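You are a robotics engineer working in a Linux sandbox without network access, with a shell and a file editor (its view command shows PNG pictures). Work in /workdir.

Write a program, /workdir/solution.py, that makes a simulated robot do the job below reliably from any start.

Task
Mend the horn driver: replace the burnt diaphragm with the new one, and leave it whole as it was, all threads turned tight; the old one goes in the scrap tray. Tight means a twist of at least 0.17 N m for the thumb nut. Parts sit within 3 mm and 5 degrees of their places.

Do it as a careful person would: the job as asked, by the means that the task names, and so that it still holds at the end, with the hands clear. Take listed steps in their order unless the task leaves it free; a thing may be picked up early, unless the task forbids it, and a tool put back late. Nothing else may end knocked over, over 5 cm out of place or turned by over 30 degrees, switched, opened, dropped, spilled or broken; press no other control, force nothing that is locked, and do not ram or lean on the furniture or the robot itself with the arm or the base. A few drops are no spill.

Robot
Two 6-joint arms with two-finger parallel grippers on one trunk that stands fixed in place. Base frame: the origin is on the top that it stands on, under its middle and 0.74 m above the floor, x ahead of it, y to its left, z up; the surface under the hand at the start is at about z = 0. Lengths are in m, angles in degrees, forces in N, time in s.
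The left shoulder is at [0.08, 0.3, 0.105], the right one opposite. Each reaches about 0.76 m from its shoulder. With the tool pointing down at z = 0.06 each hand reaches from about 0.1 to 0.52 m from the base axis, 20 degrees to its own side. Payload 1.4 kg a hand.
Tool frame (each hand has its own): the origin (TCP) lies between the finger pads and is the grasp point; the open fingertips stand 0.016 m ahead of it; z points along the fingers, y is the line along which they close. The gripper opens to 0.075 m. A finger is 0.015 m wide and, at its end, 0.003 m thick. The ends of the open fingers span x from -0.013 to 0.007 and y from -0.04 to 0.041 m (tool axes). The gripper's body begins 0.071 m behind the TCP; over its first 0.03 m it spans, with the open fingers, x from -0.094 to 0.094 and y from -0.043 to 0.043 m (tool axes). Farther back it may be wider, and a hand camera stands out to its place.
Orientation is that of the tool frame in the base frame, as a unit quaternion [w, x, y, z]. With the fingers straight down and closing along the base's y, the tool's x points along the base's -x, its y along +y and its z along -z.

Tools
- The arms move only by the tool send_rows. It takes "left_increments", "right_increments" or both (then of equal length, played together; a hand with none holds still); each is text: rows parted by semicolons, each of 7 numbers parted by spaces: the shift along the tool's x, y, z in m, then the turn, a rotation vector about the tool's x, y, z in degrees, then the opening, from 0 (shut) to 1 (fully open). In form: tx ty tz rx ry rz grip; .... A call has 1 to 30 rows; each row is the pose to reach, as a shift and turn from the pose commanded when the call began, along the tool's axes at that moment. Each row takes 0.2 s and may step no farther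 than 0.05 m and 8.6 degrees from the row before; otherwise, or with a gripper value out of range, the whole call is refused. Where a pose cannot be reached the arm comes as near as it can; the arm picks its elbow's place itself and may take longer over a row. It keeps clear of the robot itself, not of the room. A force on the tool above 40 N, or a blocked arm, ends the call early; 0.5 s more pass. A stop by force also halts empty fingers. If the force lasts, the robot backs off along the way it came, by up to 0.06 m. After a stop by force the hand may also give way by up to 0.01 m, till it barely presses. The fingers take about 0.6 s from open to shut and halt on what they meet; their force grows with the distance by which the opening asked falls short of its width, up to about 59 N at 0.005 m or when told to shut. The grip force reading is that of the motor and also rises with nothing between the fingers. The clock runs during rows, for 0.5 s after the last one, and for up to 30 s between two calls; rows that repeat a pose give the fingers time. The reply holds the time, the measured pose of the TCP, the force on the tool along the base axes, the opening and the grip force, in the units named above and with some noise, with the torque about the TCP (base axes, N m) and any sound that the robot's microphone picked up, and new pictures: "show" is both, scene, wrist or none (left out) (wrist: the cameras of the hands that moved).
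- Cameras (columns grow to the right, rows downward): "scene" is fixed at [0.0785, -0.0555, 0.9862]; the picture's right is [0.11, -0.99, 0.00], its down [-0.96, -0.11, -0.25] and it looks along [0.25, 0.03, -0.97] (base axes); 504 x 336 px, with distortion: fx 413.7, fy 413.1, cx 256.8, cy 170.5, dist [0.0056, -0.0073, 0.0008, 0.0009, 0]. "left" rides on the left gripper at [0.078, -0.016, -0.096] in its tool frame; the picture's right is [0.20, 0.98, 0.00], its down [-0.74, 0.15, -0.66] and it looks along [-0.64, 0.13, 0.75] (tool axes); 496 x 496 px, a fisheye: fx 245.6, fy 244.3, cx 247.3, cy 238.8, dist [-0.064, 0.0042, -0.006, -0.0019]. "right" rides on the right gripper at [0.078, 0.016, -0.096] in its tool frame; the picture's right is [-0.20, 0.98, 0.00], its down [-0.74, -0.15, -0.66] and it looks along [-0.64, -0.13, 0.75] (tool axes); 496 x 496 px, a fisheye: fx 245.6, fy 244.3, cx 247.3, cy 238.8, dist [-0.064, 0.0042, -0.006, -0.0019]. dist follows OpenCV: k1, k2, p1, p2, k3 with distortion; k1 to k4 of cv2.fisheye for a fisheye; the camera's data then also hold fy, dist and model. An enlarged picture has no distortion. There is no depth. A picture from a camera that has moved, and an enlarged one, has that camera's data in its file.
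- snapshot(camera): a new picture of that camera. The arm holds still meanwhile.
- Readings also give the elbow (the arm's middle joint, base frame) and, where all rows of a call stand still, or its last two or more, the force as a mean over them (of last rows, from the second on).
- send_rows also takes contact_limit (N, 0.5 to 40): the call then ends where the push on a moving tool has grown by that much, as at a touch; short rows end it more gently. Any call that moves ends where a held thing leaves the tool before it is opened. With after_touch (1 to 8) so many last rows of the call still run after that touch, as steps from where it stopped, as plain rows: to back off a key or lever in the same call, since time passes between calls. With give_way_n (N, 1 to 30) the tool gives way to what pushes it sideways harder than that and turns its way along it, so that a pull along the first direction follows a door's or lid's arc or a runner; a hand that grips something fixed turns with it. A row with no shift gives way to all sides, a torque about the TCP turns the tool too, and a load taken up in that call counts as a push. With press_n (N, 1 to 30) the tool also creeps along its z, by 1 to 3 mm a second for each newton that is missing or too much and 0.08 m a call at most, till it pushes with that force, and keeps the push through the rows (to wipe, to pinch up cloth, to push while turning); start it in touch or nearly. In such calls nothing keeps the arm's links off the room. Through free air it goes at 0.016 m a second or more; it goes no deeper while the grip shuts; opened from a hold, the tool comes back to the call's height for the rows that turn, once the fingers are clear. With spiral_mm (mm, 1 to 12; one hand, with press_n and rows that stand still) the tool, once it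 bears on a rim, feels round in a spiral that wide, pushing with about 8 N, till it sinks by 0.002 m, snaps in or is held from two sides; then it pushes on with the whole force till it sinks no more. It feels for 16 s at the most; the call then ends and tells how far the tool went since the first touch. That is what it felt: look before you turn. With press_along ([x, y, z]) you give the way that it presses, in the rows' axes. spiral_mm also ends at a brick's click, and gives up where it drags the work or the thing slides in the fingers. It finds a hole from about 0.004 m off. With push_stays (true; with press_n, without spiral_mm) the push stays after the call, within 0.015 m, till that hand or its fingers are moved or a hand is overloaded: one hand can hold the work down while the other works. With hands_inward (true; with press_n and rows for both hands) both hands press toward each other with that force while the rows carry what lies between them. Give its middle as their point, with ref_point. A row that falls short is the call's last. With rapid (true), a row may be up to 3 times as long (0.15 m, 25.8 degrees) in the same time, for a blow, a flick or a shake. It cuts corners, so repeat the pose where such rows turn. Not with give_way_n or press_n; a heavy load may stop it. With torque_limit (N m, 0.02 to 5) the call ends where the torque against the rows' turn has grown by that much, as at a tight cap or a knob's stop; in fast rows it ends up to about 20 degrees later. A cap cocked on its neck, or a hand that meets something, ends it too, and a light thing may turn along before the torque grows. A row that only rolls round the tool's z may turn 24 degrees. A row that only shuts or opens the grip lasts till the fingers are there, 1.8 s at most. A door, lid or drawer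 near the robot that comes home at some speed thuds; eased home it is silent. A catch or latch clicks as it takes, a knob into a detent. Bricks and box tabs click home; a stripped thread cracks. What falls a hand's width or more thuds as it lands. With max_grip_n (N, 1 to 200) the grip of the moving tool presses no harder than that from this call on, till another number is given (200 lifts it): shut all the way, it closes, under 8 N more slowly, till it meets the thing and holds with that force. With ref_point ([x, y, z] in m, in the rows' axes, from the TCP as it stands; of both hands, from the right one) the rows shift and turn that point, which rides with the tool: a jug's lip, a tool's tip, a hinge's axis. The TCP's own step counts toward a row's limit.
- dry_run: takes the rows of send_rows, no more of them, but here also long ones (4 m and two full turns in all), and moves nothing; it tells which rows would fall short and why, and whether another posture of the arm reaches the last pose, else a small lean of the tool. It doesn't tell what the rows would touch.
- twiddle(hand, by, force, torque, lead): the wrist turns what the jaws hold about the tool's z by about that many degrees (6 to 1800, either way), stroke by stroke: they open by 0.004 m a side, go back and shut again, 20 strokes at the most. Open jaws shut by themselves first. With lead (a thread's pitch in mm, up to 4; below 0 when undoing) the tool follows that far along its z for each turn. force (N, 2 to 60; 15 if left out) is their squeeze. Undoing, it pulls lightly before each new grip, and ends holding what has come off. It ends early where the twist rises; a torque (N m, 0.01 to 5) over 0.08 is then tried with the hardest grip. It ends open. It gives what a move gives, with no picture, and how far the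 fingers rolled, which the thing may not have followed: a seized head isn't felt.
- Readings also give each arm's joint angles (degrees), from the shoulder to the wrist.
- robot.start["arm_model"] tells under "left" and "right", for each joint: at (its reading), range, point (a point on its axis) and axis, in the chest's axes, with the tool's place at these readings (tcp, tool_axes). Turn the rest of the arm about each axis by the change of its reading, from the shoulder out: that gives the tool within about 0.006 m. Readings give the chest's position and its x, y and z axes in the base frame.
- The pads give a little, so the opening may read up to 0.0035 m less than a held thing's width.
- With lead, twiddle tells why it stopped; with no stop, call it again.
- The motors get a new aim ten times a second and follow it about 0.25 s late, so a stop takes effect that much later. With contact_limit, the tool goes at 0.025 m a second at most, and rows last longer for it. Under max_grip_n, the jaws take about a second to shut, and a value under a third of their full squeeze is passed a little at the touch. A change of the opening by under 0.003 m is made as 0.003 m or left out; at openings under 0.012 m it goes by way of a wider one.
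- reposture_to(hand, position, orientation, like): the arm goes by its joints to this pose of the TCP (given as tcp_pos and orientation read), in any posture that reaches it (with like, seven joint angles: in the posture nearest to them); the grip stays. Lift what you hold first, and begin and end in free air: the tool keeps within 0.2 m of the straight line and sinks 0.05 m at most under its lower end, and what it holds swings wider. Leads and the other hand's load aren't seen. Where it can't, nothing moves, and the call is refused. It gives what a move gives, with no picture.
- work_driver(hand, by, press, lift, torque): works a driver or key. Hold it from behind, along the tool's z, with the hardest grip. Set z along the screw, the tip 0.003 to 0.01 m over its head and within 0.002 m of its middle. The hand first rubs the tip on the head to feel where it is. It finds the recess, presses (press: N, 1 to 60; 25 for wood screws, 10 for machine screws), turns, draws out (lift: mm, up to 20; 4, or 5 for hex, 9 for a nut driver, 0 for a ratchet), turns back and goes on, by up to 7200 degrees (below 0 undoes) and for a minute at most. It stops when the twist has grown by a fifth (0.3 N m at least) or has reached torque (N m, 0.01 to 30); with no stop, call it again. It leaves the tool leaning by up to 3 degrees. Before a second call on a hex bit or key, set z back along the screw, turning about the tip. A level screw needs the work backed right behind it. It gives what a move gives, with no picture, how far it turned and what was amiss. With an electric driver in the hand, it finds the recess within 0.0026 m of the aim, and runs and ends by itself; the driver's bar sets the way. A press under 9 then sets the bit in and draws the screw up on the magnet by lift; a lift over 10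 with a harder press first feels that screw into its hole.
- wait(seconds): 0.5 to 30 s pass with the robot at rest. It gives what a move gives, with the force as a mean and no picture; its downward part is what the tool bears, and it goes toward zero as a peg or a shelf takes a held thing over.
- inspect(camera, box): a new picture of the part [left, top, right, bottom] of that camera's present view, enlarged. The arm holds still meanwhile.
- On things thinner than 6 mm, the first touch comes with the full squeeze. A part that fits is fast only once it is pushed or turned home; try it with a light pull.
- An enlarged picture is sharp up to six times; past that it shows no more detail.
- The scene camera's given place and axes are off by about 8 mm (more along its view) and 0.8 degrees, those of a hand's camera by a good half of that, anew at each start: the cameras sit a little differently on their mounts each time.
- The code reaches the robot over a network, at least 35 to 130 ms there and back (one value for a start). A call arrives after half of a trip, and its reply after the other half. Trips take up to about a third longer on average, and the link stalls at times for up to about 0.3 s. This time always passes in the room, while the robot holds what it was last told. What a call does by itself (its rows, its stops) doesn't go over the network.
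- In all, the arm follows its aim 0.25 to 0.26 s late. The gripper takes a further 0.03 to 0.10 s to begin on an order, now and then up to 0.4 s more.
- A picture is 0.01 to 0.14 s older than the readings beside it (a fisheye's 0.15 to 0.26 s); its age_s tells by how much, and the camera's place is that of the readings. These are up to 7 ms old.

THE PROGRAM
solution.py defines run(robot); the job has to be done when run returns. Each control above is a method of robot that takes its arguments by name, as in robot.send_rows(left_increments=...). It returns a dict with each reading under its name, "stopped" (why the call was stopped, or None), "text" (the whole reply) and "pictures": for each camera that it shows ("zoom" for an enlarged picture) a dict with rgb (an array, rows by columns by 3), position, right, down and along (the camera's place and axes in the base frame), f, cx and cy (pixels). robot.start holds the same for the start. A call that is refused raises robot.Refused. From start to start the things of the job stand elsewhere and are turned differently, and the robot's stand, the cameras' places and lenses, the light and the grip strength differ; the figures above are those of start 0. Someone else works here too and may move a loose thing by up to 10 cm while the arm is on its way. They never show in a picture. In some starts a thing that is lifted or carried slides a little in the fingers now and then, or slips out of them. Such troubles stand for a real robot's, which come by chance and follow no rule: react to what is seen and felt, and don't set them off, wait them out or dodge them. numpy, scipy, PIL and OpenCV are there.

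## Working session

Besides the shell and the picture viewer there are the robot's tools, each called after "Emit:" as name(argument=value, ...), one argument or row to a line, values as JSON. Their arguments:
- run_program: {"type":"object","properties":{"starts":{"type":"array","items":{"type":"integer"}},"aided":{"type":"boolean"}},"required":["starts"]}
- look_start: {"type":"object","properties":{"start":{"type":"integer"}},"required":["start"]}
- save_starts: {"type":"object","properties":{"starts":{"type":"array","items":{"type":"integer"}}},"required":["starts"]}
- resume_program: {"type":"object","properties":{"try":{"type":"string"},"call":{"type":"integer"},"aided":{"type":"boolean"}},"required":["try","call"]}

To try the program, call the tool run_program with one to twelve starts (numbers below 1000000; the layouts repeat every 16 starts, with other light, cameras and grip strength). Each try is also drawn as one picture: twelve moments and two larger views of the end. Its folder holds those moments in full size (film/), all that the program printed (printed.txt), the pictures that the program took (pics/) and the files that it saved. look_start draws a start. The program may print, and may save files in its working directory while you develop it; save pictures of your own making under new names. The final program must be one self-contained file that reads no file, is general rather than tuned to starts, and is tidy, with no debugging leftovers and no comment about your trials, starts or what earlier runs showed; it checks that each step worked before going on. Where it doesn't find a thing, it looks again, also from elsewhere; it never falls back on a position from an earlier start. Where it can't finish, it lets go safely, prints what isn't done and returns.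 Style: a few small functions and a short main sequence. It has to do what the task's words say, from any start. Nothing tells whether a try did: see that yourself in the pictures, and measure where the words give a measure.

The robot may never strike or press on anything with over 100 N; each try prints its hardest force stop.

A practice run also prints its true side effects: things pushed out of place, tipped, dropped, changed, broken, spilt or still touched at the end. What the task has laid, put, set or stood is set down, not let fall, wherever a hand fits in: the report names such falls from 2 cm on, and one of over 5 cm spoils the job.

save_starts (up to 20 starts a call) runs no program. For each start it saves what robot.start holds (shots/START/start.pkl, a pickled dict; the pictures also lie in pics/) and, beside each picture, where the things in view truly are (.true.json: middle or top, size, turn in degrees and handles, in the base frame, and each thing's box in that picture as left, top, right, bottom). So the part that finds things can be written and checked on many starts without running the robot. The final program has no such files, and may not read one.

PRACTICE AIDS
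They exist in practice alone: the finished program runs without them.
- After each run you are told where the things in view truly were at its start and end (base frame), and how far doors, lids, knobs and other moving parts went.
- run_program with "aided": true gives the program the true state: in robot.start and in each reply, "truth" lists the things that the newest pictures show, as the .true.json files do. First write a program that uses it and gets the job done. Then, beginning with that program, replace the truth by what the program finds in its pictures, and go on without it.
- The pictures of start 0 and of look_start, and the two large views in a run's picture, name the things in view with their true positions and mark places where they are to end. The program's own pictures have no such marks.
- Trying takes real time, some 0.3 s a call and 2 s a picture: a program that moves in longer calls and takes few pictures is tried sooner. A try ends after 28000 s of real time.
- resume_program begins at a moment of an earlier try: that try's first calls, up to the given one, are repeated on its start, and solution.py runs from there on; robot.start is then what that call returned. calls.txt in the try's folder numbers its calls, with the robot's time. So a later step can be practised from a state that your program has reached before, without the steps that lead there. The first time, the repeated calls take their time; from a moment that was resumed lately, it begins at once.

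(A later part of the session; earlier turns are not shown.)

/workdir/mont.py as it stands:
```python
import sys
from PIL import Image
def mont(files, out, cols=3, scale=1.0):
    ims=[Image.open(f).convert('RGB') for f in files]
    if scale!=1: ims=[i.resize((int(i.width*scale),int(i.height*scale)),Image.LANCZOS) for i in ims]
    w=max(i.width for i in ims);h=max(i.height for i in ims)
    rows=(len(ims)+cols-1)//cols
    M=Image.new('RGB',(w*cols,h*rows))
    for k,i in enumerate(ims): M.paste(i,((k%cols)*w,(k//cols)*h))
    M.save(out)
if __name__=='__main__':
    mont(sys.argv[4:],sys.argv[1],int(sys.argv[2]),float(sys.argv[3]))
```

```bash
cd /workdir && cat src/e_bench.py src/f_move.py
```

```text
# ---------------------------------------------------------------- the bench

ON_DRIVER, ON_BENCH, IN_HAND, LOST = 'on the driver', 'on the bench', 'in the hand', 'lost'
LOOKOUTS = {'left': [(.28, .06), (.16, .13), (.31, .21), (.16, .02)], 'right': [(.28, -.10), (.17, -.14), (.34, -.25), (.37, -.10)]}


class Thing:
    """A loose part: how it looks, how it is gripped, where it belongs and where it is.

    It is gripped at a height where it has a width. On the way to its seat, which is a pose on the driver, it
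    meets its guides at the height entry and comes to rest at the height rest. It looks different at each of its
    turns, and may lie on the bench at any of its tilts.
    """

    def __init__(self, name, part, tint, width=0., height=0., seat=None, entry=0., rest=0., turns=(0,), tilts=(0,), squeeze=200):
        self.name, self.part, self.tint, self.width, self.height = name, part, tint, width, height
        self.seat, self.entry, self.rest, self.turns, self.tilts, self.squeeze = seat, entry, rest, turns, tilts, squeeze
        self.radius = max(np.hypot(x, y) + r for x, y, r, *_ in part)
        self.top = max(solid[4] for solid in part)
        self.opening = min(WIDEST, width + .018)
        self.where, self.pose = LOST, None

    def stances(self, T):
        """For each of its tilts, the poses that the thing may have with its middle where it is at a pose."""
        middle = shift(*apply(T, [0, 0, self.height])) @ spin(heading(T[:, 0]))
        return [[middle @ spin(turn) @ tip(lean) @ spin(15 * (lean > 45)) @ shift(z=-self.height)
                 for turn in (range(0, 360, 20) if lean % 180 else self.turns)] for lean in self.tilts]


class Bench:
    """What is known of the driver and the things round it, and the looking that keeps it up to date."""

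    def __init__(self, robot):
        self.robot, self.hands = robot, [Hand(robot, side) for side in LOOKOUTS]
        self.nuts = [Thing(f'thumb nut {k + 1}', NUT, YELLOW, .024, .012, shift(*xy, EAR), STUD_TIP - EAR, THREAD,
                           range(-15, 15, 5), (0, 58, 90, 180)) for k, xy in enumerate(STUDS)]
        self.cover = Thing('back cover', COVER, DARK, .052, .027, shift(z=PLATE), STUD_TIP - PLATE, turns=range(-56, 60, 8))
        self.old, self.new = (Thing(f'{age} diaphragm', DIAPHRAGM, RED, .058, .009, shift(z=PLATE), .007, tilts=(0, 20), squeeze=18)
                              for age in ('burnt', 'new'))
        self.tray = Thing('scrap tray', TRAY, YELLOW)
        self.things = [*self.nuts, self.cover, self.old, self.new, self.tray]
        for thing in (*self.nuts, self.cover, self.old):
            thing.where, thing.pose = ON_DRIVER, thing.seat
        self.driver, self.found = np.eye(4), False
        self.bare, self.mat_hue, self.reserved = np.zeros(PLAN.shape[:2], bool), {}, []

    def solids(self, *left_out):
        """All that stands on the bench or the driver, as parts with poses."""
        things = [t for t in self.things if t.where in (ON_DRIVER, ON_BENCH) and t not in left_out]
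        return [(MAGNET, self.driver), (CAMERA_POST, np.eye(4))] + [(t.part, t.pose) for t in things]

    def assembly(self):
        """The driver with all that is on it, as one part."""
        parts = [moved(ROUND_NUT if t in self.nuts else t.part, *(inv(self.driver) @ t.pose)[:3, 3])
                 for t in self.things if t.where == ON_DRIVER]
        return sum(parts, MAGNET)

    def screens(self, hand, *left_out):
        """What may stand between a hand's camera and the thing looked at."""
        load = [(hand.load.part, hand.pose @ hand.held)] if hand.load and hand.load not in left_out else []
        return self.solids(*left_out) + load

    def fit_driver(self, hand, guess, reach=.006):
        """The driver's pose in an enlarged picture, and the camera's; None if it is not near the guess."""
        part = self.assembly()
        view = hand.look(hull(part, guess), 8 + 1000 * reach)
        view.screens = self.screens(hand, *(t for t in self.things if t.where == ON_DRIVER))[1:]
        T, share = view.fit(part, [guess], grid((4, reach / 4), (4, reach / 4), (2, reach / 3)), [.02] * 3 + [.1] * 3)
        return (T, view.camera) if share > .42 and tilt(T) < 12 else None

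    def search_driver(self, hand):
        """The driver's pose wherever it is in a hand's view, and the camera's."""
        view, part = hand.look(), self.assembly()
        guesses = [shift(*xy, BOARD) for xy in view.blobs(DARK, .05, BOARD + .06)[:3]] + [self.driver] * self.found
        view.screens = [(hand.load.part, hand.pose @ hand.held)] if hand.load else []
        fits = []
        for T in guesses:
            T = view.search(lambda T: view.edges([s for s in part if s[:2] == (0, 0)], T, .005), [T], grid((20, .003), (20, .003), (3, .006)))
            turns = [upright(T, T[2, 3]) @ spin(heading(self.driver[:, 0]) - heading(T[:, 0]) + a) for a in range(-60, 60, 10)]
            fits.append(view.fit(part, turns, grid((3, .003), (3, .003), (2, .004)), [.02] * 3 + [.1] * 3))
        T, share = max(fits, key=lambda fit: fit[1], default=(None, 0.))
        fit = share > .35 and self.fit_driver(hand, T)
        if not fit:
            raise Mishap('the driver is not in view')
        return fit

    def put_driver(self, T):
        for thing in self.things:
            if thing.where == ON_DRIVER:
                thing.pose = T @ inv(self.driver) @ thing.pose
        self.driver, self.found = T, True

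    def sight(self, hand):
        """Finds where the hand truly is from its view of the driver, or where the driver has gone."""
        T, camera = (hand.sightings and self.fit_driver(hand, self.driver)) or self.search_driver(hand)
        if not self.found:
            hand.learn(upright(T, BOARD) @ inv(T) @ camera)
            hand.sightings = []
            self.put_driver(upright(inv(hand.patch) @ upright(T, BOARD), BOARD))
        elif hand.sightings and apart(T, self.driver) > .015:
            self.put_driver(upright(T, BOARD))
        hand.learn(self.driver @ inv(T) @ camera)

    def fit(self, hand, thing, guess, wide=False):
        """A thing's pose in an enlarged picture; None if it is not near the guess or, in a wide search, round about."""
        view = hand.look(hull(thing.part, guess), 48 if wide else 18)
        view.screens = self.screens(hand, thing)
        groups = [[guess @ spin(turn) for turn in thing.turns]]
        if wide and thing is hand.load:
            groups = [[view.tool @ tip(lean) @ inv(view.tool) @ T for T in groups[0]] for lean in (0, -15, 15)]
        elif wide:
            groups = thing.stances(guess)
        shifts = grid((9, .0022), (9, .0022), (3, .003)) if wide else grid((5, .001), (5, .001), (3, .002))
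        slack = [.01] * 3 + [.1, .1, .1 if len(thing.turns) > 1 else .001]
        share, T = best(view.fit(thing.part, poses, shifts, slack, min(.002, thing.radius / 15))[::-1] for poses in groups)
        return T if share > .48 else None

    def locate(self, hand, thing):
        """Takes a close look at a thing that is not in the hand."""
        if thing.where == ON_DRIVER:
            self.sight(hand)
        T = self.fit(hand, thing, thing.pose)
        T = self.fit(hand, thing, thing.pose, wide=True) if T is None else T
        if T is None:
            thing.where = LOST
            raise Mishap(f'the {thing.name} is not where it was')
        self.note(thing, T)

    def note(self, thing, T):
        """Takes in a thing's pose; one that is on its guides is taken to be true to them."""
        seat = self.driver @ thing.seat
        rise = T[2, 3] - seat[2, 3]
        if apart(T, seat) < .003 and tilt(T) < 8 and -.004 < rise < thing.entry - .001:
            turn = wrap(heading(T[:, 0]) - heading(seat[:, 0]))
            thing.where, thing.pose = ON_DRIVER, raised(seat, max(0, rise)) @ spin(120 * round(turn / 120) * (thing is self.cover))
        else:
            thing.where, thing.pose = ON_BENCH, upright(T, T[2, 3]) if tilt(T) < 6 else T

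    def feel(self, hand):
        """Makes sure that the hand still holds its load, and finds how."""
        thing = hand.load
        if hand.width < thing.width - .004:
            raise Mishap(f'the {thing.name} has slipped out of the fingers')
        T = self.fit(hand, thing, hand.pose @ hand.held)
        T = self.fit(hand, thing, hand.pose @ hand.held, wide=True) if T is None else T
        if T is None:
            raise Mishap(f'the {thing.name} does not sit in the fingers as it should')
        hand.held = inv(hand.pose) @ T

    def overview(self, hand):
        """A whole picture, from which the map of the bare mat is brought up to date."""
        view = hand.look()
        view.screens = self.screens(hand)
        tints, seen = view.plan(BOARD)
        hue = np.dstack([tints[RED], tints[YELLOW]])
        near = seen & (norm(PLAN - self.driver[:2, 3], axis=2) < .13)
        if hand.side not in self.mat_hue and near.sum() > 100:
            self.mat_hue[hand.side] = np.median(hue[near], axis=0)
        if hand.side in self.mat_hue:
            self.bare[seen] = norm(hue[seen] - self.mat_hue[hand.side], axis=1) < .06
        return view

    def spot_tray(self, view):
        """The tray's pose, from the yellow patch of its size; None unless it is all in view."""
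        view.screens = [screen for screen in view.screens if screen[0] is not self.tray.part]
        tints, seen = view.plan(BOARD + self.tray.top / 2)
        yellow = tints[YELLOW]
        for level in (.2, .18, .22, .16, .24):
            for border in cv2.findContours(np.uint8((yellow > level) & seen), cv2.RETR_EXTERNAL, cv2.CHAIN_APPROX_NONE)[0]:
                centre, size, angle = cv2.minAreaRect(np.float32(PLAN[border[:, 0, 1], border[:, 0, 0]]))
                spare = np.sort(size)[::-1] - TRAY_SIZE
                if (spare > -.012).all() and (spare < .025).all() and cv2.contourArea(border) * CELL ** 2 > .8 * np.prod(size):
                    return shift(*centre, BOARD) @ spin(angle + 90 * (size[1] > size[0]))
        return None

    def spot(self, hand, thing, view):
        """Searches a whole view for a thing, and tells whether it is there."""
        if thing is self.tray:
            T = self.spot_tray(view)
            if T is not None:
                thing.where, thing.pose = ON_BENCH, T
            return T is not None
        view.screens = self.screens(hand, thing)
        for xy in view.blobs(thing.tint, min(thing.radius, .05), BOARD + thing.top / 2)[:3]:
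            T = self.fit(hand, thing, shift(*xy, BOARD), wide=True)
            if T is not None:
                self.note(thing, T)
                return True
        return False


# ---------------------------------------------------------------- moving about

LEANS = (0, 4, 8, 12, 16, 20, 24, -8, -16, -24)
TURNS = (0, 25, -25, 50, -50, 75, -75, 100, -100)
STEEPEST = 36  # the most that the tool can lean with its fingers at the mat


def aloft(bench, hand, T):
    """The pose over T from which the hand and its load clear everything, leaning outward if the arm needs that."""
    ceiling = max(hull(part, P)[:, 2].max() for part, P in bench.solids() if part is not CAMERA_POST) + .012
    bulk = np.vstack([gripper(hand.opening)] + ([hull(hand.load.part, hand.held)] if hand.load else []))
    options = []
    for lean in range(0, 36, 3):
        P = pose(t=T[:3, 3]) @ tip(-lean, hand.arm.bearing(T)) @ pose(T[:3, :3])
        P = raised(P, max(0, ceiling - apply(P, bulk)[:, 2].min()))
        options.append((hand.margin(P), P))
        if options[-1][0] > 2:
            break
    return best(options)[1]


def cross(bench, hand, T):
    """Rises, and goes over everything to the pose over T."""
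    up = aloft(bench, hand, hand.pose)
    if hand.error(up) > .003:
        hand.step(up, pace=.012)
    hand.travel(aloft(bench, hand, T))


def go(bench, hand, T):
    """Brings a hand over a pose, once the other is out of the way."""
    for other in bench.hands:
        if other is not hand and apart(other.pose, other.home) > .04:
            cross(bench, other, other.home)
    cross(bench, hand, T)


def tour(bench, near=None):
    """Takes the hands from one lookout to the next, the nearest to a pose first, and gives the view from each."""
    stops = [(hand, shift(x, y, .15)) for hand in bench.hands for x, y in LOOKOUTS[hand.side]]
    for hand, stop in stops if near is None else sorted(stops, key=lambda s: apart(s[1], near)):
        go(bench, hand, grasp(stop[:3, 3], hand.arm.bearing(stop), 8))
        if hand.load is None and hand.opening < WIDEST - .003:
            hand.grip(WIDEST)
        if hand.mount_share < .9 and hand.load is None:
            hand.calibrate()
        if not hand.sightings:
            try:
                bench.sight(hand)
            except Mishap:
                continue
        yield hand, bench.overview(hand)


def find(bench, thing):
    if not any(bench.spot(hand, thing, view) for hand, view in tour(bench, thing.pose)):
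        raise Mishap(f'the {thing.name} is nowhere to be seen')


def ease(bench, hand, thing, place, grip):
    """How well a hand can hold a thing at a place and lift it from there: 1 with room to spare, below 0 not at all."""
    T = place @ grip
    margin = min(hand.margin(T), hand.margin(raised(T, thing.entry + .012)))
    if margin < 0:
        return margin
    points, body = apply(T, gripper(thing.opening + .004)), apply(T, BODY)
    others = bench.solids(thing, *[bench.old] * (thing is bench.new))
    room = min(*(distance(points, *solid) for solid in others), points[:, 2].min() - hull(thing.part, place)[:, 2].min())
    body_room = min(*(distance(body, *solid) for solid in others), body[:, 2].min() - BOARD, (FAR_SIDE - body @ [1, 0, -.7]).min())
    return min(1, margin / 4, 1 + room / .004, body_room / .015)


def ways(bench, hand, thing, place, grip):
    """The poses at a place that differ by a turn about the thing's axis, each with its merit."""
    level = heading(-(place @ grip)[:, 0]) - hand.arm.bearing(place)
    for turn in TURNS:
        P = place @ spin(turn - level)
        yield ease(bench, hand, thing, P, grip) - abs(turn) / 1000, P


def best_way(bench, hand, thing, place, grip):
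    """The best of these poses, with its merit."""
    options = []
    for merit, P in ways(bench, hand, thing, place, grip):
        options.append((merit, P))
        if merit > .89:
            break
    return best(options)


def plain_grips(bench, hand, thing, goal):
    """Grips from above, each after its merit at the thing's place and at the goal."""
    for lean in LEANS:
        plain, merits = grasp([0, 0, thing.height], 0, lean), []
        there = 1 if goal is None else best_way(bench, hand, thing, goal, plain)[0]
        for merit, P in ways(bench, hand, thing, thing.pose, plain):
            grip = inv(thing.pose) @ P @ plain
            if thing is bench.cover and goal is not None:
                there = ease(bench, hand, thing, goal, grip)
            merits.append(min(merit, there))
            yield merits[-1], grip
        if max(merits) > .97:
            break


def righting_grips(bench, hand, thing):
    """Grips across a thing that has fallen over, each after its merit."""
    middle, axis = apply(thing.pose, [0, 0, thing.height + .001]) + .001 * UP, thing.pose[:3, 2]
    for yaw in heading(axis) + np.arange(0, 360, 30):
        for lean in range(-STEEPEST, STEEPEST + 1, 6):
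            grip = inv(thing.pose) @ grasp(middle, yaw, lean)
            if abs(grip[2, 1]) < .2:
                yield ease(bench, hand, thing, thing.pose, grip), grip


def grips(bench, thing, goal=None):
    """For each hand that can take a thing and put it at a goal: a score, the hand, and the grip (the tool in the thing's frame)."""
    fallen, found = tilt(thing.pose) > 45, []
    for hand in bench.hands:
        options = righting_grips(bench, hand, thing) if fallen else plain_grips(bench, hand, thing, goal)
        options = [(merit + tilt(grip) / (12 if fallen else 250) - apart(thing.pose, hand.arm.foot) / 2, hand, grip)
                   for merit, grip in options if merit > .15]
        found += [best(options)] if options else []
    return found


def parking(bench, hand, thing, grip):
    """The best pose on the bare mat for a hand to set a thing down clear of all else, after its score; None if there is none.

    A thing that was picked up lying is set down as nearly upright as the tool can lean, and rocks onto its foot.
    """
    tipped = tip(max(0, 180 - tilt(grip) - STEEPEST), heading(grip[:, 2]))
    tipped = raised(tipped, -hull(thing.part, tipped)[:, 2].min())
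    room = cv2.distanceTransform(np.uint8(np.pad(bench.bare, 1)), cv2.DIST_L2, 5)[1:-1, 1:-1] * CELL
    taken = [(t.pose, t.radius) for t in bench.things if t.where == ON_BENCH and t not in (thing, bench.tray)]
    for T, radius in taken + [(bench.driver, .08)] + bench.reserved * (thing is not bench.cover):
        room = np.minimum(room, norm(PLAN - T[:2, 3], axis=2) - radius)
    room -= thing.radius
    out, away = (norm(PLAN - T[:2, 3], axis=2) for T in (hand.arm.foot, bench.driver))
    cost = 8 * (out - .26) ** 2 + np.abs(away - .19) / 2 - 2 * np.minimum(room, .04)
    options, merit = [(-np.inf, None)], 0
    while (room > .004).any() and len(options) < 12 and merit < .89:
        xy, price = PLAN[room > .004][cost[room > .004].argmin()], cost[room > .004].min()
        merit, place = best_way(bench, hand, thing, shift(*xy, BOARD), tipped @ grip)
        options.append((merit - price, place @ tipped) if merit > .15 else options[0])
        room[norm(PLAN - xy, axis=2) < .02] = 0
    return best(options)
```

```bash
cd /workdir && cat src/g_job.py; cat dev/trace.py; cat dev/x_lay.py; cat mk.sh res.sh
```

```text
# ---------------------------------------------------------------- handling

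def reach(bench, thing, goal):
    """Brings open fingers round a thing; gives the hand and the grip."""
    for _ in range(4):
        if thing.where == LOST:
            find(bench, thing)
        (hand, grip), before = choose_grip(bench, thing, goal), thing.pose
        go(bench, hand, raised(before @ grip, .04))
        hand.grip(thing.opening)
        hand.step(raised(before @ grip, thing.top - thing.height + .016), pace=.012)
        bench.locate(hand, thing)
        if apart(before, thing.pose) < .012 and norm(before[:3, 2] - thing.pose[:3, 2]) < .09:
            break
    else:
        raise Mishap(f'the {thing.name} does not stay put')
    if thing is not bench.cover:
        thing.pose = thing.pose @ spin(heading((inv(thing.pose) @ before)[:, 0]))
    T = thing.pose @ grip
    hand.settle(raised(T, thing.top - thing.height + .010), .002)
    hand.settle(T)
    return hand, grip


def lift(bench, hand, thing, pull=.02):
    """Shuts the fingers on a thing, and lifts it once a light pull has shown that it is loose."""
    hand.grip(thing.width - .006, thing.squeeze)
    if not -.004 < hand.width - thing.width < .003:
        raise Mishap(f'the fingers did not meet the {thing.name}')
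    start = hand.pose
    for height in np.arange(.008, pull + .001, .004):
        hand.step(raised(start, height), free=False)
        if hand.pose[2, 3] - start[2, 3] > .0025:
            break
    else:
        raise Mishap(f'the {thing.name} does not come loose')
    hand.load, hand.held, thing.where = thing, inv(start) @ thing.pose, IN_HAND
    hand.step(raised(start, thing.entry + .008), pace=.005)
    bench.feel(hand)


def release(bench, hand):
    """Lets go of a load that something bears, and draws the fingers up off it."""
    thing, T = hand.load, hand.pose
    hand.step(T, free=False)
    hand.grip(min(thing.opening, thing.width + .012), thing.squeeze)
    hand.load = None
    bench.note(thing, T @ hand.held)
    hand.step(raised(T, thing.top - thing.height + .016))


def set_down(bench, hand, place):
    """Sets a load down at a place that the hand is over, and checks that it stands there."""
    thing = hand.load
    hand.step(raised(place @ inv(hand.held), .03), pace=.012)
    bench.feel(hand)
    T = place @ inv(hand.held)
    hand.settle(raised(T, .009), .002)
    if hand.lower(T) > .006:
        raise Mishap(f'something is in the way of the {thing.name}')
    release(bench, hand)
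    bench.locate(hand, thing)


def park(bench, hand):
    """Sets a load down on the bare mat."""
    for _ in range(3):
        place = parking(bench, hand, hand.load, inv(hand.held))[1]
        if place is None:
            break
        go(bench, hand, place @ inv(hand.held))
        bench.overview(hand)
        if bench.bare[norm(PLAN - place[:2, 3], axis=2) < hand.load.radius].mean() > .95:
            return set_down(bench, hand, place)
    raise Mishap(f'there is no room for the {hand.load.name}')


def grip_to_park(bench, thing):
    """A hand and a grip with which a thing can be taken and parked, and the place for it."""
    options = [(score, hand, grip, *parking(bench, hand, thing, grip)) for score, hand, grip in grips(bench, thing)]
    options = [(score + bonus, hand, grip, place) for score, hand, grip, bonus, place in options if place is not None]
    if not options:
        raise Mishap(f'no hand can take the {thing.name}')
    return best(options)[1:]


def choose_grip(bench, thing, goal):
    """A hand and a grip with which a thing can be put at the pose goal(), or else be parked."""
    options = grips(bench, thing, goal()) if goal else []
    return best(options)[1:] if options else grip_to_park(bench, thing)[:2]


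def take(bench, thing, goal=None):
    """Takes a thing up so that it can be put at the pose goal(), or else parked; gives the hand that holds it."""
    for hand in bench.hands:
        if hand.load is thing:
            return hand
    hand, grip = reach(bench, thing, goal)
    threaded = thing in bench.nuts and thing.where == ON_DRIVER
    if threaded:
        run_off(bench, hand, thing, grip)
    lift(bench, hand, thing, .008 if threaded else .02)
    return hand


def bring(bench, thing, goal):
    """Brings a thing over the pose goal(), by way of the mat if no grip serves at both ends; gives the hand and that pose."""
    for _ in range(5):
        hand = take(bench, thing, goal)
        if thing is bench.cover:
            merit, place = ease(bench, hand, thing, goal(), inv(hand.held)), goal()
        else:
            merit, place = best_way(bench, hand, thing, goal(), inv(hand.held))
        if merit > 0 and tilt(hand.held) > 150:
            go(bench, hand, raised(place @ inv(hand.held), thing.entry + .01))
            return hand, place
        park(bench, hand)
    raise Mishap(f'the {thing.name} cannot be brought to its place')


def work_in(hand, T):
    """Lowers a load onto its guides, with a widening wiggle where it catches; tells whether it came to rest."""
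    height, home = hand.lower(T), hand.load.rest + .0025
    for radius in np.arange(.002, .0075, .001):
        if height < home:
            break
        hand.wiggle(raised(T, height - .0025), radius)
        if hand.pose[2, 3] - T[2, 3] < height - .0012:
            height = hand.lower(T)
    return height < home


def insert(bench, thing):
    """Brings a thing to its seat and lowers it onto its guides till it rests; gives the hand, which still holds it."""
    hand, place = bring(bench, thing, lambda: bench.driver @ thing.seat)
    place = inv(bench.driver) @ place
    for aside in ((0, 0), (0, 0), (1, 1), (-1, -1), (1, -1), (-1, 1)):
        for _ in range(4):
            bench.sight(hand)
            bench.feel(hand)
            T = shift(*.001 * np.array(aside)) @ bench.driver @ place @ inv(hand.held)
            hover = raised(T, thing.entry + .004)
            off = hand.error(hover)
            if apart(hand.pose, hover) > .004:
                hand.step(raised(hover, .006))
            hand.settle(hover, .0008)
            if off < .0025:
                break
        if work_in(hand, T):
            return hand
        hand.step(raised(hover, .002), pace=.004)
    raise Mishap(f'the {thing.name} does not go onto its seat')


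# ---------------------------------------------------------------- threads

TIGHT = .36  # N m over the wrist's own drag: twice what is asked, since the reading is coarse


class Wrench:
    """A hand at a nut on its stud, which it turns stroke by stroke about the stud's axis."""

    def __init__(self, bench, hand, nut, grip):
        self.hand, self.nut, self.grip, self.seat = hand, nut, grip, bench.driver @ nut.seat
        self.ahead = hand.arm.bearing(self.seat) - heading(-(self.seat @ grip)[:, 0])
        self.low, self.high = (sign * next((a for a in range(90, 20, -5) if self.can(sign * a)), 20) for sign in (-1, 1))

    def tool(self, turn, rise):
        return raised(self.seat, rise) @ spin(self.ahead + turn) @ self.grip

    def can(self, turn):
        return min(self.hand.margin(self.tool(turn, rise)) for rise in (0, THREAD)) > 2

    @property
    def turn(self):
        return wrap(heading((inv(self.tool(0, 0) @ inv(self.grip)) @ self.hand.goal @ inv(self.grip))[:, 0]))

    @property
    def twist(self):
        return self.hand.reading('wrist_torque')[2]

    def stroke(self, turn, rise, shut, **options):
        """Shuts or opens the fingers, then swings to a turn and a height; tells whether the twist ended that early."""
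        hand = self.hand
        start = (self.turn, (hand.goal @ inv(self.grip))[2, 3] - self.seat[2, 3])
        n = int(abs(turn - start[0]) / (20 if options.get('rapid') else 6.5)) + 1
        way = [hand.aim] + [hand.joints_for(self.tool(*at)) for at in np.linspace(start, (turn, rise), n + 1)[1:]]
        stopped = hand.play(way, self.nut.width + (-.006 if shut else .012), free=not shut, **options)
        if stopped and 'torque' not in stopped:
            raise Mishap(f'the {hand.side} hand was stopped: {stopped}')
        return bool(stopped)

    def wind_up(self, drag):
        """Turns on in small steps after the twist has risen; tells whether the nut is then tight."""
        start = self.turn
        while self.turn > max(self.low - 8, start - 45):
            self.hand.step(self.seat @ spin(-3) @ inv(self.seat) @ self.hand.goal, free=False)
            if self.twist > drag + TIGHT:
                return True
        return False


def run_off(bench, hand, nut, grip):
    """Turns a nut till it lies loose on its stud, and leaves the open fingers round it."""
    wrench = Wrench(bench, hand, nut, grip)
    rise = min(THREAD, nut.pose[2, 3] - wrench.seat[2, 3])
    while rise < THREAD + 1.3 * PITCH:
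        wrench.stroke(wrench.low, min(rise, .005), False, rapid=True)
        rise += PITCH * (wrench.high - wrench.low) / 360
        wrench.stroke(wrench.high, min(rise, .005), True, rapid=True)
    wrench.stroke(0, .005, False, rapid=True)
    nut.pose = raised(wrench.seat, THREAD) @ spin(wrench.ahead)
    bench.sight(hand)
    hand.settle(nut.pose @ grip)


def run_on(bench, hand, nut, grip):
    """Turns a nut that is on its stud down till it is tight, and draws the fingers up off it."""
    wrench = Wrench(bench, hand, nut, grip)
    rise, tight, drags = nut.pose[2, 3] - wrench.seat[2, 3], False, [.1]
    while not tight and rise > -3 * PITCH:
        wrench.stroke(wrench.high, max(rise, 0), False, rapid=True)
        rise -= PITCH * (wrench.high - wrench.low) / 360
        stopped = wrench.stroke(wrench.low, max(rise, 0) - .002, True, torque_limit=.15)
        if stopped or wrench.twist > np.median(drags) + .15:
            tight = wrench.wind_up(np.median(drags))
        else:
            drags.append(wrench.twist)
    hand.grip(nut.width + .012)
    wrench.stroke(0, .002, False, rapid=True)
    hand.step(wrench.tool(0, .022))
    nut.pose = wrench.seat
    return tight


# ---------------------------------------------------------------- the job

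def survey(bench, _):
    for hand in bench.hands:
        hand.travel(hand.home)
    for hand, view in tour(bench):
        for thing in (bench.new, bench.tray):
            if thing.where == LOST:
                bench.spot(hand, thing, view)
    if not all(hand.sightings for hand in bench.hands):
        raise Mishap('the driver is nowhere to be seen')
    for thing in (bench.new, bench.tray):
        if thing.where == LOST:
            find(bench, thing)
    bench.reserved = [(grip_to_park(bench, bench.cover)[2], bench.cover.radius)]


def take_off(bench, thing):
    if thing.where == LOST:
        find(bench, thing)
    if thing.where != ON_BENCH or apart(thing.pose, bench.driver) < .1:
        park(bench, take(bench, thing))


def scrap(bench, thing):
    def goal():
        return raised(bench.tray.pose, TRAY_FLOOR)

    def in_tray():
        return thing.where == ON_BENCH and apart(thing.pose, bench.tray.pose) < .03

    if thing.where == LOST:
        find(bench, thing)
    if not in_tray():
        take(bench, thing, goal)
        find(bench, bench.tray)
        set_down(bench, *bring(bench, thing, goal))
    find(bench, bench.tray)
    if not in_tray():
        raise Mishap(f'the {thing.name} is not in the tray')


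def check_seated(bench, hand, thing):
    bench.locate(hand, thing)
    if thing.where != ON_DRIVER or thing.pose[2, 3] - (bench.driver @ thing.seat)[2, 3] > .002:
        raise Mishap(f'the {thing.name} is not down on its seat')
    thing.pose = bench.driver @ thing.seat


def put_on(bench, thing):
    hand = insert(bench, thing)
    release(bench, hand)
    check_seated(bench, hand, thing)


def screw_on(bench, nut):
    hand = insert(bench, nut)
    grip = inv(hand.held)
    hand.load, nut.where, nut.pose = None, ON_DRIVER, raised(bench.driver @ nut.seat, THREAD)
    tight = run_on(bench, hand, nut, grip)
    check_seated(bench, hand, nut)
    if not tight:
        raise Mishap(f'the {nut.name} does not get tight')


def recover(bench):
    """Frees the hands after a mishap; one that still has its load keeps it."""
    for hand in bench.hands:
        hand.reply, hand.moving = bench.robot.wait(seconds=1), False
        hand.play([hand.joints], free=False)
        if hand.load and hand.width < hand.load.width - .004:
            hand.load.where, hand.load.pose, hand.load = LOST, hand.pose @ hand.held, None
        elif hand.load is None and hand.opening < hand.width + .002:
            hand.play([hand.aim], min(WIDEST, hand.width + .012), free=False)


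def attempt(bench, step, thing):
    for left in range(5, -1, -1):
        try:
            return step(bench, thing)
        except Mishap as mishap:
            print(f'{mishap}; {"trying again" if left else "giving up"}')
            recover(bench)
            if not left:
                raise


def withdraw(bench):
    """Sets down whatever is still held, and takes the hands clear."""
    for hand in bench.hands:
        for step in [lambda: hand.load and park(bench, hand), lambda: cross(bench, hand, hand.home)]:
            try:
                step()
            except Mishap as mishap:
                print(mishap)


def run(robot):
    bench = Bench(robot)
    steps = [('find the driver, the new diaphragm and the tray', survey, None)]
    steps += [(f'take off the {thing.name}', take_off, thing) for thing in (*bench.nuts, bench.cover)]
    steps += [('scrap the burnt diaphragm', scrap, bench.old)]
    steps += [(f'put on the {thing.name}', put_on, thing) for thing in (bench.new, bench.cover)]
    steps += [(f'tighten the {nut.name}', screw_on, nut) for nut in bench.nuts]
    try:
        while steps:
            attempt(bench, *steps[0][1:])
            steps.pop(0)
    except Mishap:
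        print('Not done: ' + '; '.join(step[0] for step in steps))
    withdraw(bench)
    if not steps:
        print('The driver is mended.')

RESUME = None
STOP = None
CALL = None
_T = {'f': None, 'bench': None, 'k': 0, 'pics': 0}
def tr(*a):
    if _T['f'] is None: _T['f'] = open('trace.txt', 'w', buffering=1)
    b = _T['bench']
    print('%4d %4.0f' % (b.robot.n, max(h.reply['time_s'] for h in b.hands)), *a, file=_T['f'])
def mm(v): return '[' + ' '.join('%.1f' % (x * 1000) for x in v) + ']'
def short(T): return 'None' if T is None else '%s t%.1f y%.1f' % (mm(T[:3, 3]), tilt(T), heading(T[:, 0]))
def state(h): return '%s %s F%s Tz%.2f w%.1f %s' % (h.side[0], mm(h.pose[:3, 3]), h.reading('wrist_force'), h.reading('wrist_torque')[2], h.width * 1000, h.reply['stopped'] or '')
def hook(owner, name, after=None, before=None):
    get, put = (owner.__getitem__, owner.__setitem__) if isinstance(owner, dict) else (lambda n: getattr(owner, n), lambda n, f: setattr(owner, n, f))
    f = get(name)
    def g(*a, **k):
        pre = before(*a, **k) if before else None
        r = f(*a, **k)
        if after: after(r, pre, *a, **k)
        return r
    put(name, g)
def _fit(r, pre, view, part, poses, *a, **k):
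    T, q = r; _T['pics'] += 1
    if _T.get('view') is not view or q > _T['last'][1]: _T['last'] = (_T['pics'], q)
    _T['view'] = view
    im = overlay(view, [(part, T)]); cv2.putText(im, '%d %.2f' % (_T['pics'], q), (4, 18), 0, .6, (255, 255, 255), 2)
    cv2.imwrite('f%03d.jpg' % _T['pics'], im[:, :, ::-1])
    pickle.dump(dict(picture=dict(view.picture, rgb=cv2.imencode('.png', view.picture['rgb'])[1]), camera=view.camera, tool=view.tool, width=view.width, screens=view.screens, part=part, T=T, q=q, guess=poses[len(poses) // 2]), open('f%03d.pkl' % _T['pics'], 'wb'))
hook(View, 'fit', _fit)
hook(Bench, 'fit', lambda r, p, b, h, t, g, *a, **k: tr('  fit', t.name, t.where, 'f%d %.2f' % _T['last'], 'None' if r is None else 'd' + mm(r[:3, 3] - g[:3, 3]) + ' ' + short(r)))
hook(Bench, 'sight', lambda r, p, b, h: tr('  sight', h.side[0], 'f%d %.2f' % _T['last'], mm(h.pose[:3, 3] - p[:3, 3]), np.degrees(untwist(inv(p) @ h.pose)[3:])), lambda b, h: h.pose)
hook(Bench, 'put_driver', lambda r, p, b, T: tr('  DRIVER', short(T)))
hook(Bench, 'feel', lambda r, p, b, h: tr('  held', mm(h.held[:3, 3]), np.degrees(h.held[:2, 2]), state(h)))
hook(Bench, 'note', lambda r, p, b, t, T: tr('  note', t.name, t.where, short(t.pose)))
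hook(Bench, 'spot_tray', lambda r, p, b, v: tr('  tray', short(r)))
hook(Hand, 'calibrate', lambda r, p, h: tr('  cal', h.side[0], '%.2f' % h.mount_share, mm(h.mount[:3, 3] - p[:3, 3])), lambda h: h.mount)
hook(Hand, 'lower', lambda r, p, h, T, *a: tr('  lower %.1f' % (r * 1000), 'from', mm(p[:3, 3] - T[:3, 3]), 'to', mm(h.pose[:3, 3] - T[:3, 3]), state(h)), lambda h, *a: h.pose)
hook(Hand, 'wiggle', lambda r, p, h, T, rad: tr('  wiggle %.1f' % (rad * 1000), mm(h.pose[:3, 3] - T[:3, 3])))
hook(Hand, 'grip', lambda r, p, h, o, *a: tr('  grip %.0f' % (o * 1000), state(h)))
hook(Hand, 'play', lambda r, p, h, *a, **k: (r or 'sound' in h.reply['text'].lower()) and tr('  STOP', state(h), [l for l in h.reply['text'].split('\n') if 'sound' in l.lower()]))
hook(Wrench, 'stroke', lambda r, p, w, turn, rise, shut, **k: shut and tr('  stroke %.0f %.1f' % (turn, rise * 1000), mm((w.hand.pose @ inv(w.grip))[:3, 3] - w.seat[:3, 3]), state(w.hand)))
hook(Wrench, 'wind_up', lambda r, p, w, d: tr('  drag %.2f' % d, '  wind', r, '%.0f -> %.0f' % (p, w.turn), state(w.hand)), lambda w, d: w.turn)
hook(globals(), 'choose_grip', lambda r, p, b, t, g: tr(' plan', t.name, r[0].side[0], 'turn %.0f lean %.0f' % (wrap(heading(-(t.pose @ r[1])[:, 0]) - r[0].arm.bearing(t.pose)), 180 - tilt(r[1])), short(t.pose)))
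hook(globals(), 'set_down', None, lambda b, h, P: tr(' set_down', short(P)))
hook(globals(), 'recover', lambda r, p, b: tr(' RECOVERED', *[state(h) for h in b.hands]))
_mis = Mishap.__init__
def _mishap(self, *a): _mis(self, *a); tr(' MISHAP', *a)
Mishap.__init__ = _mishap
_attempt, _Bench, _run = attempt, Bench, run
def attempt(bench, step, thing):
    _T['k'] += 1
    if RESUME and _T['k'] <= RESUME[1]: return
    if STOP and _T['k'] > STOP: raise Mishap('stop')
    tr('== STEP', _T['k'], step.__name__, thing and thing.name)
    _attempt(bench, step, thing)
    pickle.dump((bench.robot.n, _plain(bench, set())), open('cp_%d.pkl' % _T['k'], 'wb'))
    tr('== CP', _T['k'], 'call', bench.robot.n)
_init = Bench.__init__
def _bench(self, robot):
    if RESUME:
        n, d = pickle.load(open('/workdir/runs/%s/cp_%d.pkl' % RESUME, 'rb'))
        old = _live(d, Counted(robot, CALL or n), {})
        real, Hand.__init__ = Hand.__init__, lambda *a: None
        _init(self, old.robot); Hand.__init__ = real
        for t, o in zip(self.things, old.things): t.where, t.pose = o.where, o.pose
        for k in ('hands', 'driver', 'found', 'bare', 'mat_hue', 'reserved'): setattr(self, k, getattr(old, k))
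        for h in self.hands if CALL else []:
            h.reply = old.robot.wait(seconds=.5); h.aim, h.lag, h.opening = h.joints, np.zeros(6), min(WIDEST, h.width)
    else: _init(self, Counted(robot))
    _T['bench'] = self
Bench.__init__ = _bench

_screw, _choose, _laid = screw_on, choose_grip, set()
def screw_on(bench, nut):
    global choose_grip
    if nut.name not in _laid:
        hand = bench.hands[nut is bench.nuts[2]]
        choose_grip = lambda b, t, g: (hand, inv(t.pose) @ grasp(apply(t.pose, [0, 0, .012]), hand.arm.bearing(t.pose), 34))
        take(bench, nut)
        choose_grip = _choose
        _laid.add(nut.name)
        xy = (.24, .15) if nut is bench.nuts[1] else (.20, -.14)
        tool = grasp([*xy, .03], hand.arm.bearing(shift(*xy)) + (85 if nut is bench.nuts[1] else -85), -36)
        place = tool @ hand.held
        place = raised(place, BOARD - hull(nut.part, place)[:, 2].min())
        go(bench, hand, place @ inv(hand.held))
        set_down(bench, hand, place)
        tr('LAID')
    _screw(bench, nut)
#!/bin/sh
# ./mk.sh            -> clean program;   ./mk.sh dev/x.py ... -> with the development helpers
SRC="src/a_geo.py src/b_parts.py src/c_vis.py src/d_arm.py src/e_bench.py src/f_move.py src/g_job.py"
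if [ $# -eq 0 ]; then cat $SRC > solution.py; else cat $SRC src/dbg.py "$@" > solution.py; fi
cat $SRC src/dbg.py > lib.py
#!/bin/sh
# ./res.sh RUN K [STOP] [dev files]: build a solution that resumes RUN after step K
R=$1; K=$2; S=${3:-None}; shift; shift; [ $# -gt 0 ] && shift
./mk.sh dev/trace.py "$@"
sed -i "s/^RESUME = None/RESUME = ('$R', $K)/; s/^STOP = None/STOP = $S/" solution.py
grep "== CP $K " runs/$R/trace.txt
```

```bash
cd /workdir && cat src/dbg.py; grep -n "" runs/028_start0/trace.txt | cut -c1-170 | head -70; python3 mont.py v/a.png 4 1 runs/028_start0/f008.jpg runs/028_start0/f009.jpg runs/028_start0/f013.jpg runs/028_start0/f014.jpg runs/028_start0/f022.jpg
```

```text
import pickle, time
np.set_printoptions(precision=2, suppress=True, linewidth=170)
_n = [0]
def things(r, name): return [t for t in r.get('truth', []) if t['name'] == name]
def fmt(T): return '%s tilt(%.1f %.1f) yaw %.1f' % ((T[:3, 3] * 1000).round(1), *np.degrees(T[:2, 2] * np.sign(T[2, 2])), heading(T[:3, 0] * np.sign(T[2, 2])))
def log(h, tag=''):
    print(tag, h.side[0], 't%.0f' % h.reply['time_s'], fmt(h.pose), 'F', h.reading('wrist_force'), 'T', h.reading('wrist_torque'), 'w%.1f' % (h.width * 1000), h.reading('grasp_force'), h.reply['stopped'] or '')
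def extra(h):
    print('   >>', ' | '.join(l for l in h.reply['text'].split('\n') if not l.startswith(('left_', 'right_', 'chest', 'time_s'))))
def keep(view, tag, **kw):
    _n[0] += 1
    pickle.dump(dict(picture=view.picture, camera=view.camera, tool=view.tool, width=view.width, **kw), open('%03d_%s.pkl' % (_n[0], tag), 'wb'))
def overlay(view, items, k=1):
    im = cv2.resize((255 * (view.picture['rgb'] / 255.) ** 0.6).astype(np.uint8), None, fx=k, fy=k, interpolation=cv2.INTER_CUBIC)
    for (part, T), col in zip(items, [(0, 255, 0), (255, 0, 255), (0, 255, 255), (255, 255, 0)] * 3):
        P, D = view.edges(part, T)
        for u in view.pixels(T, P): cv2.circle(im, tuple(int(round(((v + .5) * k - .5) * 16)) for v in u), 9, col, -1, cv2.LINE_AA, 4)
    return im
def load(f):
    d = pickle.load(open(f, 'rb')); v = View(d['picture'], d['camera'], d['tool'], d['width']); v.d = d; return v
def tile(ims, cols, out='v/a.png', k=1):
    ims = [np.pad(i[:496 * 2, :], ((0, max(0, ims[0].shape[1] - i.shape[0])), (0, max(0, ims[0].shape[1] - i.shape[1])), (0, 0)))[:ims[0].shape[1], :ims[0].shape[1]] for i in ims]
    ims += [ims[0] * 0] * (-len(ims) % cols)
    cv2.imwrite(out, cv2.resize(np.vstack([np.hstack(ims[i:i + cols]) for i in range(0, len(ims), cols)])[:, :, ::-1], None, fx=k, fy=k, interpolation=cv2.INTER_AREA))

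class Counted:
    def __init__(self, robot, n=0): self.robot, self.n, self.start, self.Refused = robot, n, robot.start, robot.Refused
    def __getattr__(self, name):
        def call(**kw):
            reply = getattr(self.robot, name)(**kw)
            self.n += 1
            return reply
        return call
def _plain(o, seen):
    if isinstance(o, (Counted,)): return '@robot'
    if isinstance(o, dict): return {k: _plain(v, seen) for k, v in o.items()}
    if isinstance(o, (list, tuple)): return type(o)(_plain(v, seen) for v in o)
    if type(o).__name__ in ('Bench', 'Hand', 'Arm', 'Thing', 'View'):
        if id(o) in seen: return {'@ref': id(o)}
        seen.add(id(o)); return {'@cls': type(o).__name__, '@id': id(o), 'd': _plain(o.__dict__, seen)}
    return o
def _live(o, robot, made):
    if isinstance(o, str) and o == '@robot': return robot
    if isinstance(o, dict):
        if '@ref' in o: return made[o['@ref']]
        if '@cls' in o:
            x = made[o['@id']] = object.__new__(globals()[o['@cls']]); x.__dict__.update(_live(o['d'], robot, made)); return x
        return {k: _live(v, robot, made) for k, v in o.items()}
    if isinstance(o, (list, tuple)): return type(o)(_live(v, robot, made) for v in o)
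    return o
def checkpoint(bench, tag):
    pickle.dump((bench.robot.n, _plain(bench, set())), open('cp_%s.pkl' % tag, 'wb'))
    print('== CP', tag, 'call', bench.robot.n, 't%.0f' % max(h.reply['time_s'] for h in bench.hands))
def restore(robot, run, tag):
    n, d = pickle.load(open('/workdir/runs/%s/cp_%s.pkl' % (run, tag), 'rb'))
    return _live(d, Counted(robot, n), {})
def downward(point, yaw): return grasp(point, yaw) @ shift(z=.01)
def loadfit(f):
    d = pickle.load(open(f, 'rb')); d['picture']['rgb'] = cv2.imdecode(d['picture']['rgb'], 1)
    v = View(d['picture'], d['camera'], d['tool'], d['width']); v.screens = d['screens']; v.d = d; return v
1: 583  818 == STEP 10 screw_on thumb nut 2
2: 586  828   grip 42 l [214.4 109.2 127.4] F[-0.1 -0.5  1.2] Tz0.03 w42.4 
3: 589  831   fit thumb nut 2 on the bench f1 0.64 d[3.0 -0.3 1.4] [221.5 103.7 14.1] t0.5 y51.1
4: 589  831   note thumb nut 2 on the bench [221.5 103.7 14.1] t0.0 y51.1
5: 593  835   grip 18 l [218.0 107.0 34.4] F[ 1.  -0.7  0.1] Tz0.00 w23.3 
6: 597  838   fit thumb nut 2 in the hand f2 0.81 d[-0.9 -0.3 1.0] [218.8 103.8 32.4] t1.0 y52.2
7: 597  838   held [7.4 -0.2 18.4] [-32.08   0.77] l [216.3 107.2 51.8] F[ 0.3  0.1 -1.2] Tz-0.04 w23.3 
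8: 600  846  set_down [232.4 142.1 21.2] t70.1 y140.4
9: 603  849   fit thumb nut 2 in the hand f3 0.91 d[-0.0 -0.1 -0.2] [234.0 140.5 53.2] t69.8 y140.9
10: 603  849   held [7.3 -0.2 18.7] [-32.1    0.64] l [245.5 152.7 64.1] F[-0.8  0.3  0.1] Tz0.00 w23.3 
11: 608  854   lower -1.3 from [-0.2 0.3 9.1] to [-0.3 -1.2 -1.3] l [243.8 153.1 30.8] F[0.1 1.4 4. ] Tz-0.04 w23.3 
12: 610  856   grip 36 l [244.8 153.2 32.3] F[-0.4  0.1 -0.4] Tz-0.06 w36.3 
13: 610  856   note thumb nut 2 on the bench [232.1 140.7 20.2] t70.9 y140.9
14: 613  858   fit thumb nut 2 on the bench f4 0.08 None
15: 614  858   fit thumb nut 2 on the bench f8 0.34 None
16: 614  858  MISHAP the thumb nut 2 is not where it was
17: 620  867  RECOVERED l [246.8 151.9 55.3] F[-0.3  0.3 -0.7] Tz-0.02 w48.3  r [278.3 -301.6 160.3] F[ 0.4 -0.4  0.6] Tz0.01 w48.3 
18: 623  874   grip 75 l [159.8 130.8 162.8] F[ 0.1 -0.4  0.6] Tz0.00 w75.0 
19: 626  875   fit thumb nut 2 lost f11 0.89 d[-9.4 -6.4 13.0] [248.6 137.6 25.0] t89.6 y131.1
20: 626  875   note thumb nut 2 on the bench [248.6 137.6 25.0] t89.6 y131.1
21: 626  875  plan thumb nut 2 l turn 83 lean 54 [248.6 137.6 25.0] t89.6 y131.1
22: 628  882   grip 42 l [264.1 148.8 125.9] F[-1.6  0.2 -0.2] Tz0.00 w42.0 
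23: 631  885   fit thumb nut 2 on the bench f13 0.38 None
24: 632  885   fit thumb nut 2 on the bench f14 0.26 None
25: 632  885  MISHAP the thumb nut 2 is not where it was
26: 638  893  RECOVERED l [261.1 149.9 56.8] F[-0.7  0.5  1.1] Tz0.00 w54.0  r [277.5 -300.6 160.7] F[1.1 0.7 0.1] Tz0.00 w60.3 
27: 641  900   grip 75 l [280.5 61.0 163.4] F[ 1.  -0.5  0.1] Tz0.02 w75.0 
28: 644  901   fit thumb nut 2 lost f20 0.83 d[-8.7 -7.6 7.9] [249.3 140.4 19.9] t90.4 y133.4
29: 644  901   note thumb nut 2 on the bench [249.3 140.4 19.9] t90.4 y133.4
30: 644  901  plan thumb nut 2 l turn 82 lean 54 [249.3 140.4 19.9] t90.4 y133.4
31: 646  908   grip 42 l [264.6 150.8 128.1] F[-0.4  0.5 -0.3] Tz-0.02 w42.0 
32: 649  911   fit thumb nut 2 on the bench f22 0.40 None
33: 650  911   fit thumb nut 2 on the bench f24 0.31 None
34: 650  911  MISHAP the thumb nut 2 is not where it was
35: 656  919  RECOVERED l [263.4 151.3 51.3] F[0.2 0.3 0.3] Tz0.01 w54.0  r [277.2 -300.4 161.4] F[0.5 0.5 1.2] Tz-0.02 w72.2 
36: 659  926   grip 75 l [280.6 60.0 162.3] F[ 1.3 -0.6 -0.1] Tz0.00 w75.0 
37: 662  927   fit thumb nut 2 lost f29 0.82 d[-9.0 -7.8 8.2] [249.0 140.2 20.2] t90.5 y133.5
38: 662  927   note thumb nut 2 on the bench [249.0 140.2 20.2] t90.5 y133.5
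39: 662  927  plan thumb nut 2 l turn 82 lean 54 [249.0 140.2 20.2] t90.5 y133.5
40: 664  934   grip 42 l [263.2 151.5 127.4] F[ 0.2 -0.3 -1.1] Tz0.00 w42.0 
41: 667  937   fit thumb nut 2 on the bench f31 0.36 None
42: 668  937   fit thumb nut 2 on the bench f33 0.29 None
43: 668  937  MISHAP the thumb nut 2 is not where it was
44: 674  945  RECOVERED l [262.5 150.4 54.0] F[ 0.3 -0.3  0.5] Tz0.00 w54.0  r [276.9 -299.8 161.2] F[0.2 0.  0.3] Tz0.00 w75.0 
45: 677  952   grip 75 l [281.9 58.8 163.6] F[-0.4  0.4 -0.9] Tz0.03 w75.0 
46: 680  953   fit thumb nut 2 lost f38 0.85 d[-8.8 -7.5 7.7] [249.2 140.5 19.7] t90.4 y133.4
47: 680  953   note thumb nut 2 on the bench [249.2 140.5 19.7] t90.4 y133.4
48: 680  953  plan thumb nut 2 l turn 82 lean 54 [249.2 140.5 19.7] t90.4 y133.4
49: 682  960   grip 42 l [265.7 150.5 128.4] F[-0.2 -0.8  0.9] Tz-0.05 w42.0 
50: 685  963   fit thumb nut 2 on the bench f40 0.41 None
51: 686  963   fit thumb nut 2 on the bench f42 0.31 None
52: 686  963  MISHAP the thumb nut 2 is not where it was
53: 692  971  RECOVERED l [261.5 151.5 52.4] F[-0.4  0.1  0.4] Tz-0.01 w54.0  r [276.8 -299.5 161.3] F[0.5 0.5 0.3] Tz-0.01 w75.0 
54: 695  978   grip 75 l [281.1 60.8 162.5] F[ 1.7 -0.9 -0.3] Tz0.02 w75.0 
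55: 698  979   fit thumb nut 2 lost f47 0.83 d[-8.8 -7.3 8.0] [249.2 140.7 20.0] t90.5 y133.7
56: 698  979   note thumb nut 2 on the bench [249.2 140.7 20.0] t90.5 y133.7
57: 698  979  plan thumb nut 2 l turn 82 lean 55 [249.2 140.7 20.0] t90.5 y133.7
58: 700  986   grip 42 l [264.2 150.7 128.9] F[-0.1 -0.3  0.7] Tz-0.01 w42.0 
59: 703  989   fit thumb nut 2 on the bench f49 0.37 None
60: 704  989   fit thumb nut 2 on the bench f51 0.29 None
61: 704  989  MISHAP the thumb nut 2 is not where it was
62: 710  997  RECOVERED l [264.3 151.4 53.0] F[0.4 0.3 0.3] Tz0.03 w54.0  r [276.5 -299.7 161.6] F[1.7 0.7 1. ] Tz0.00 w75.0 
```

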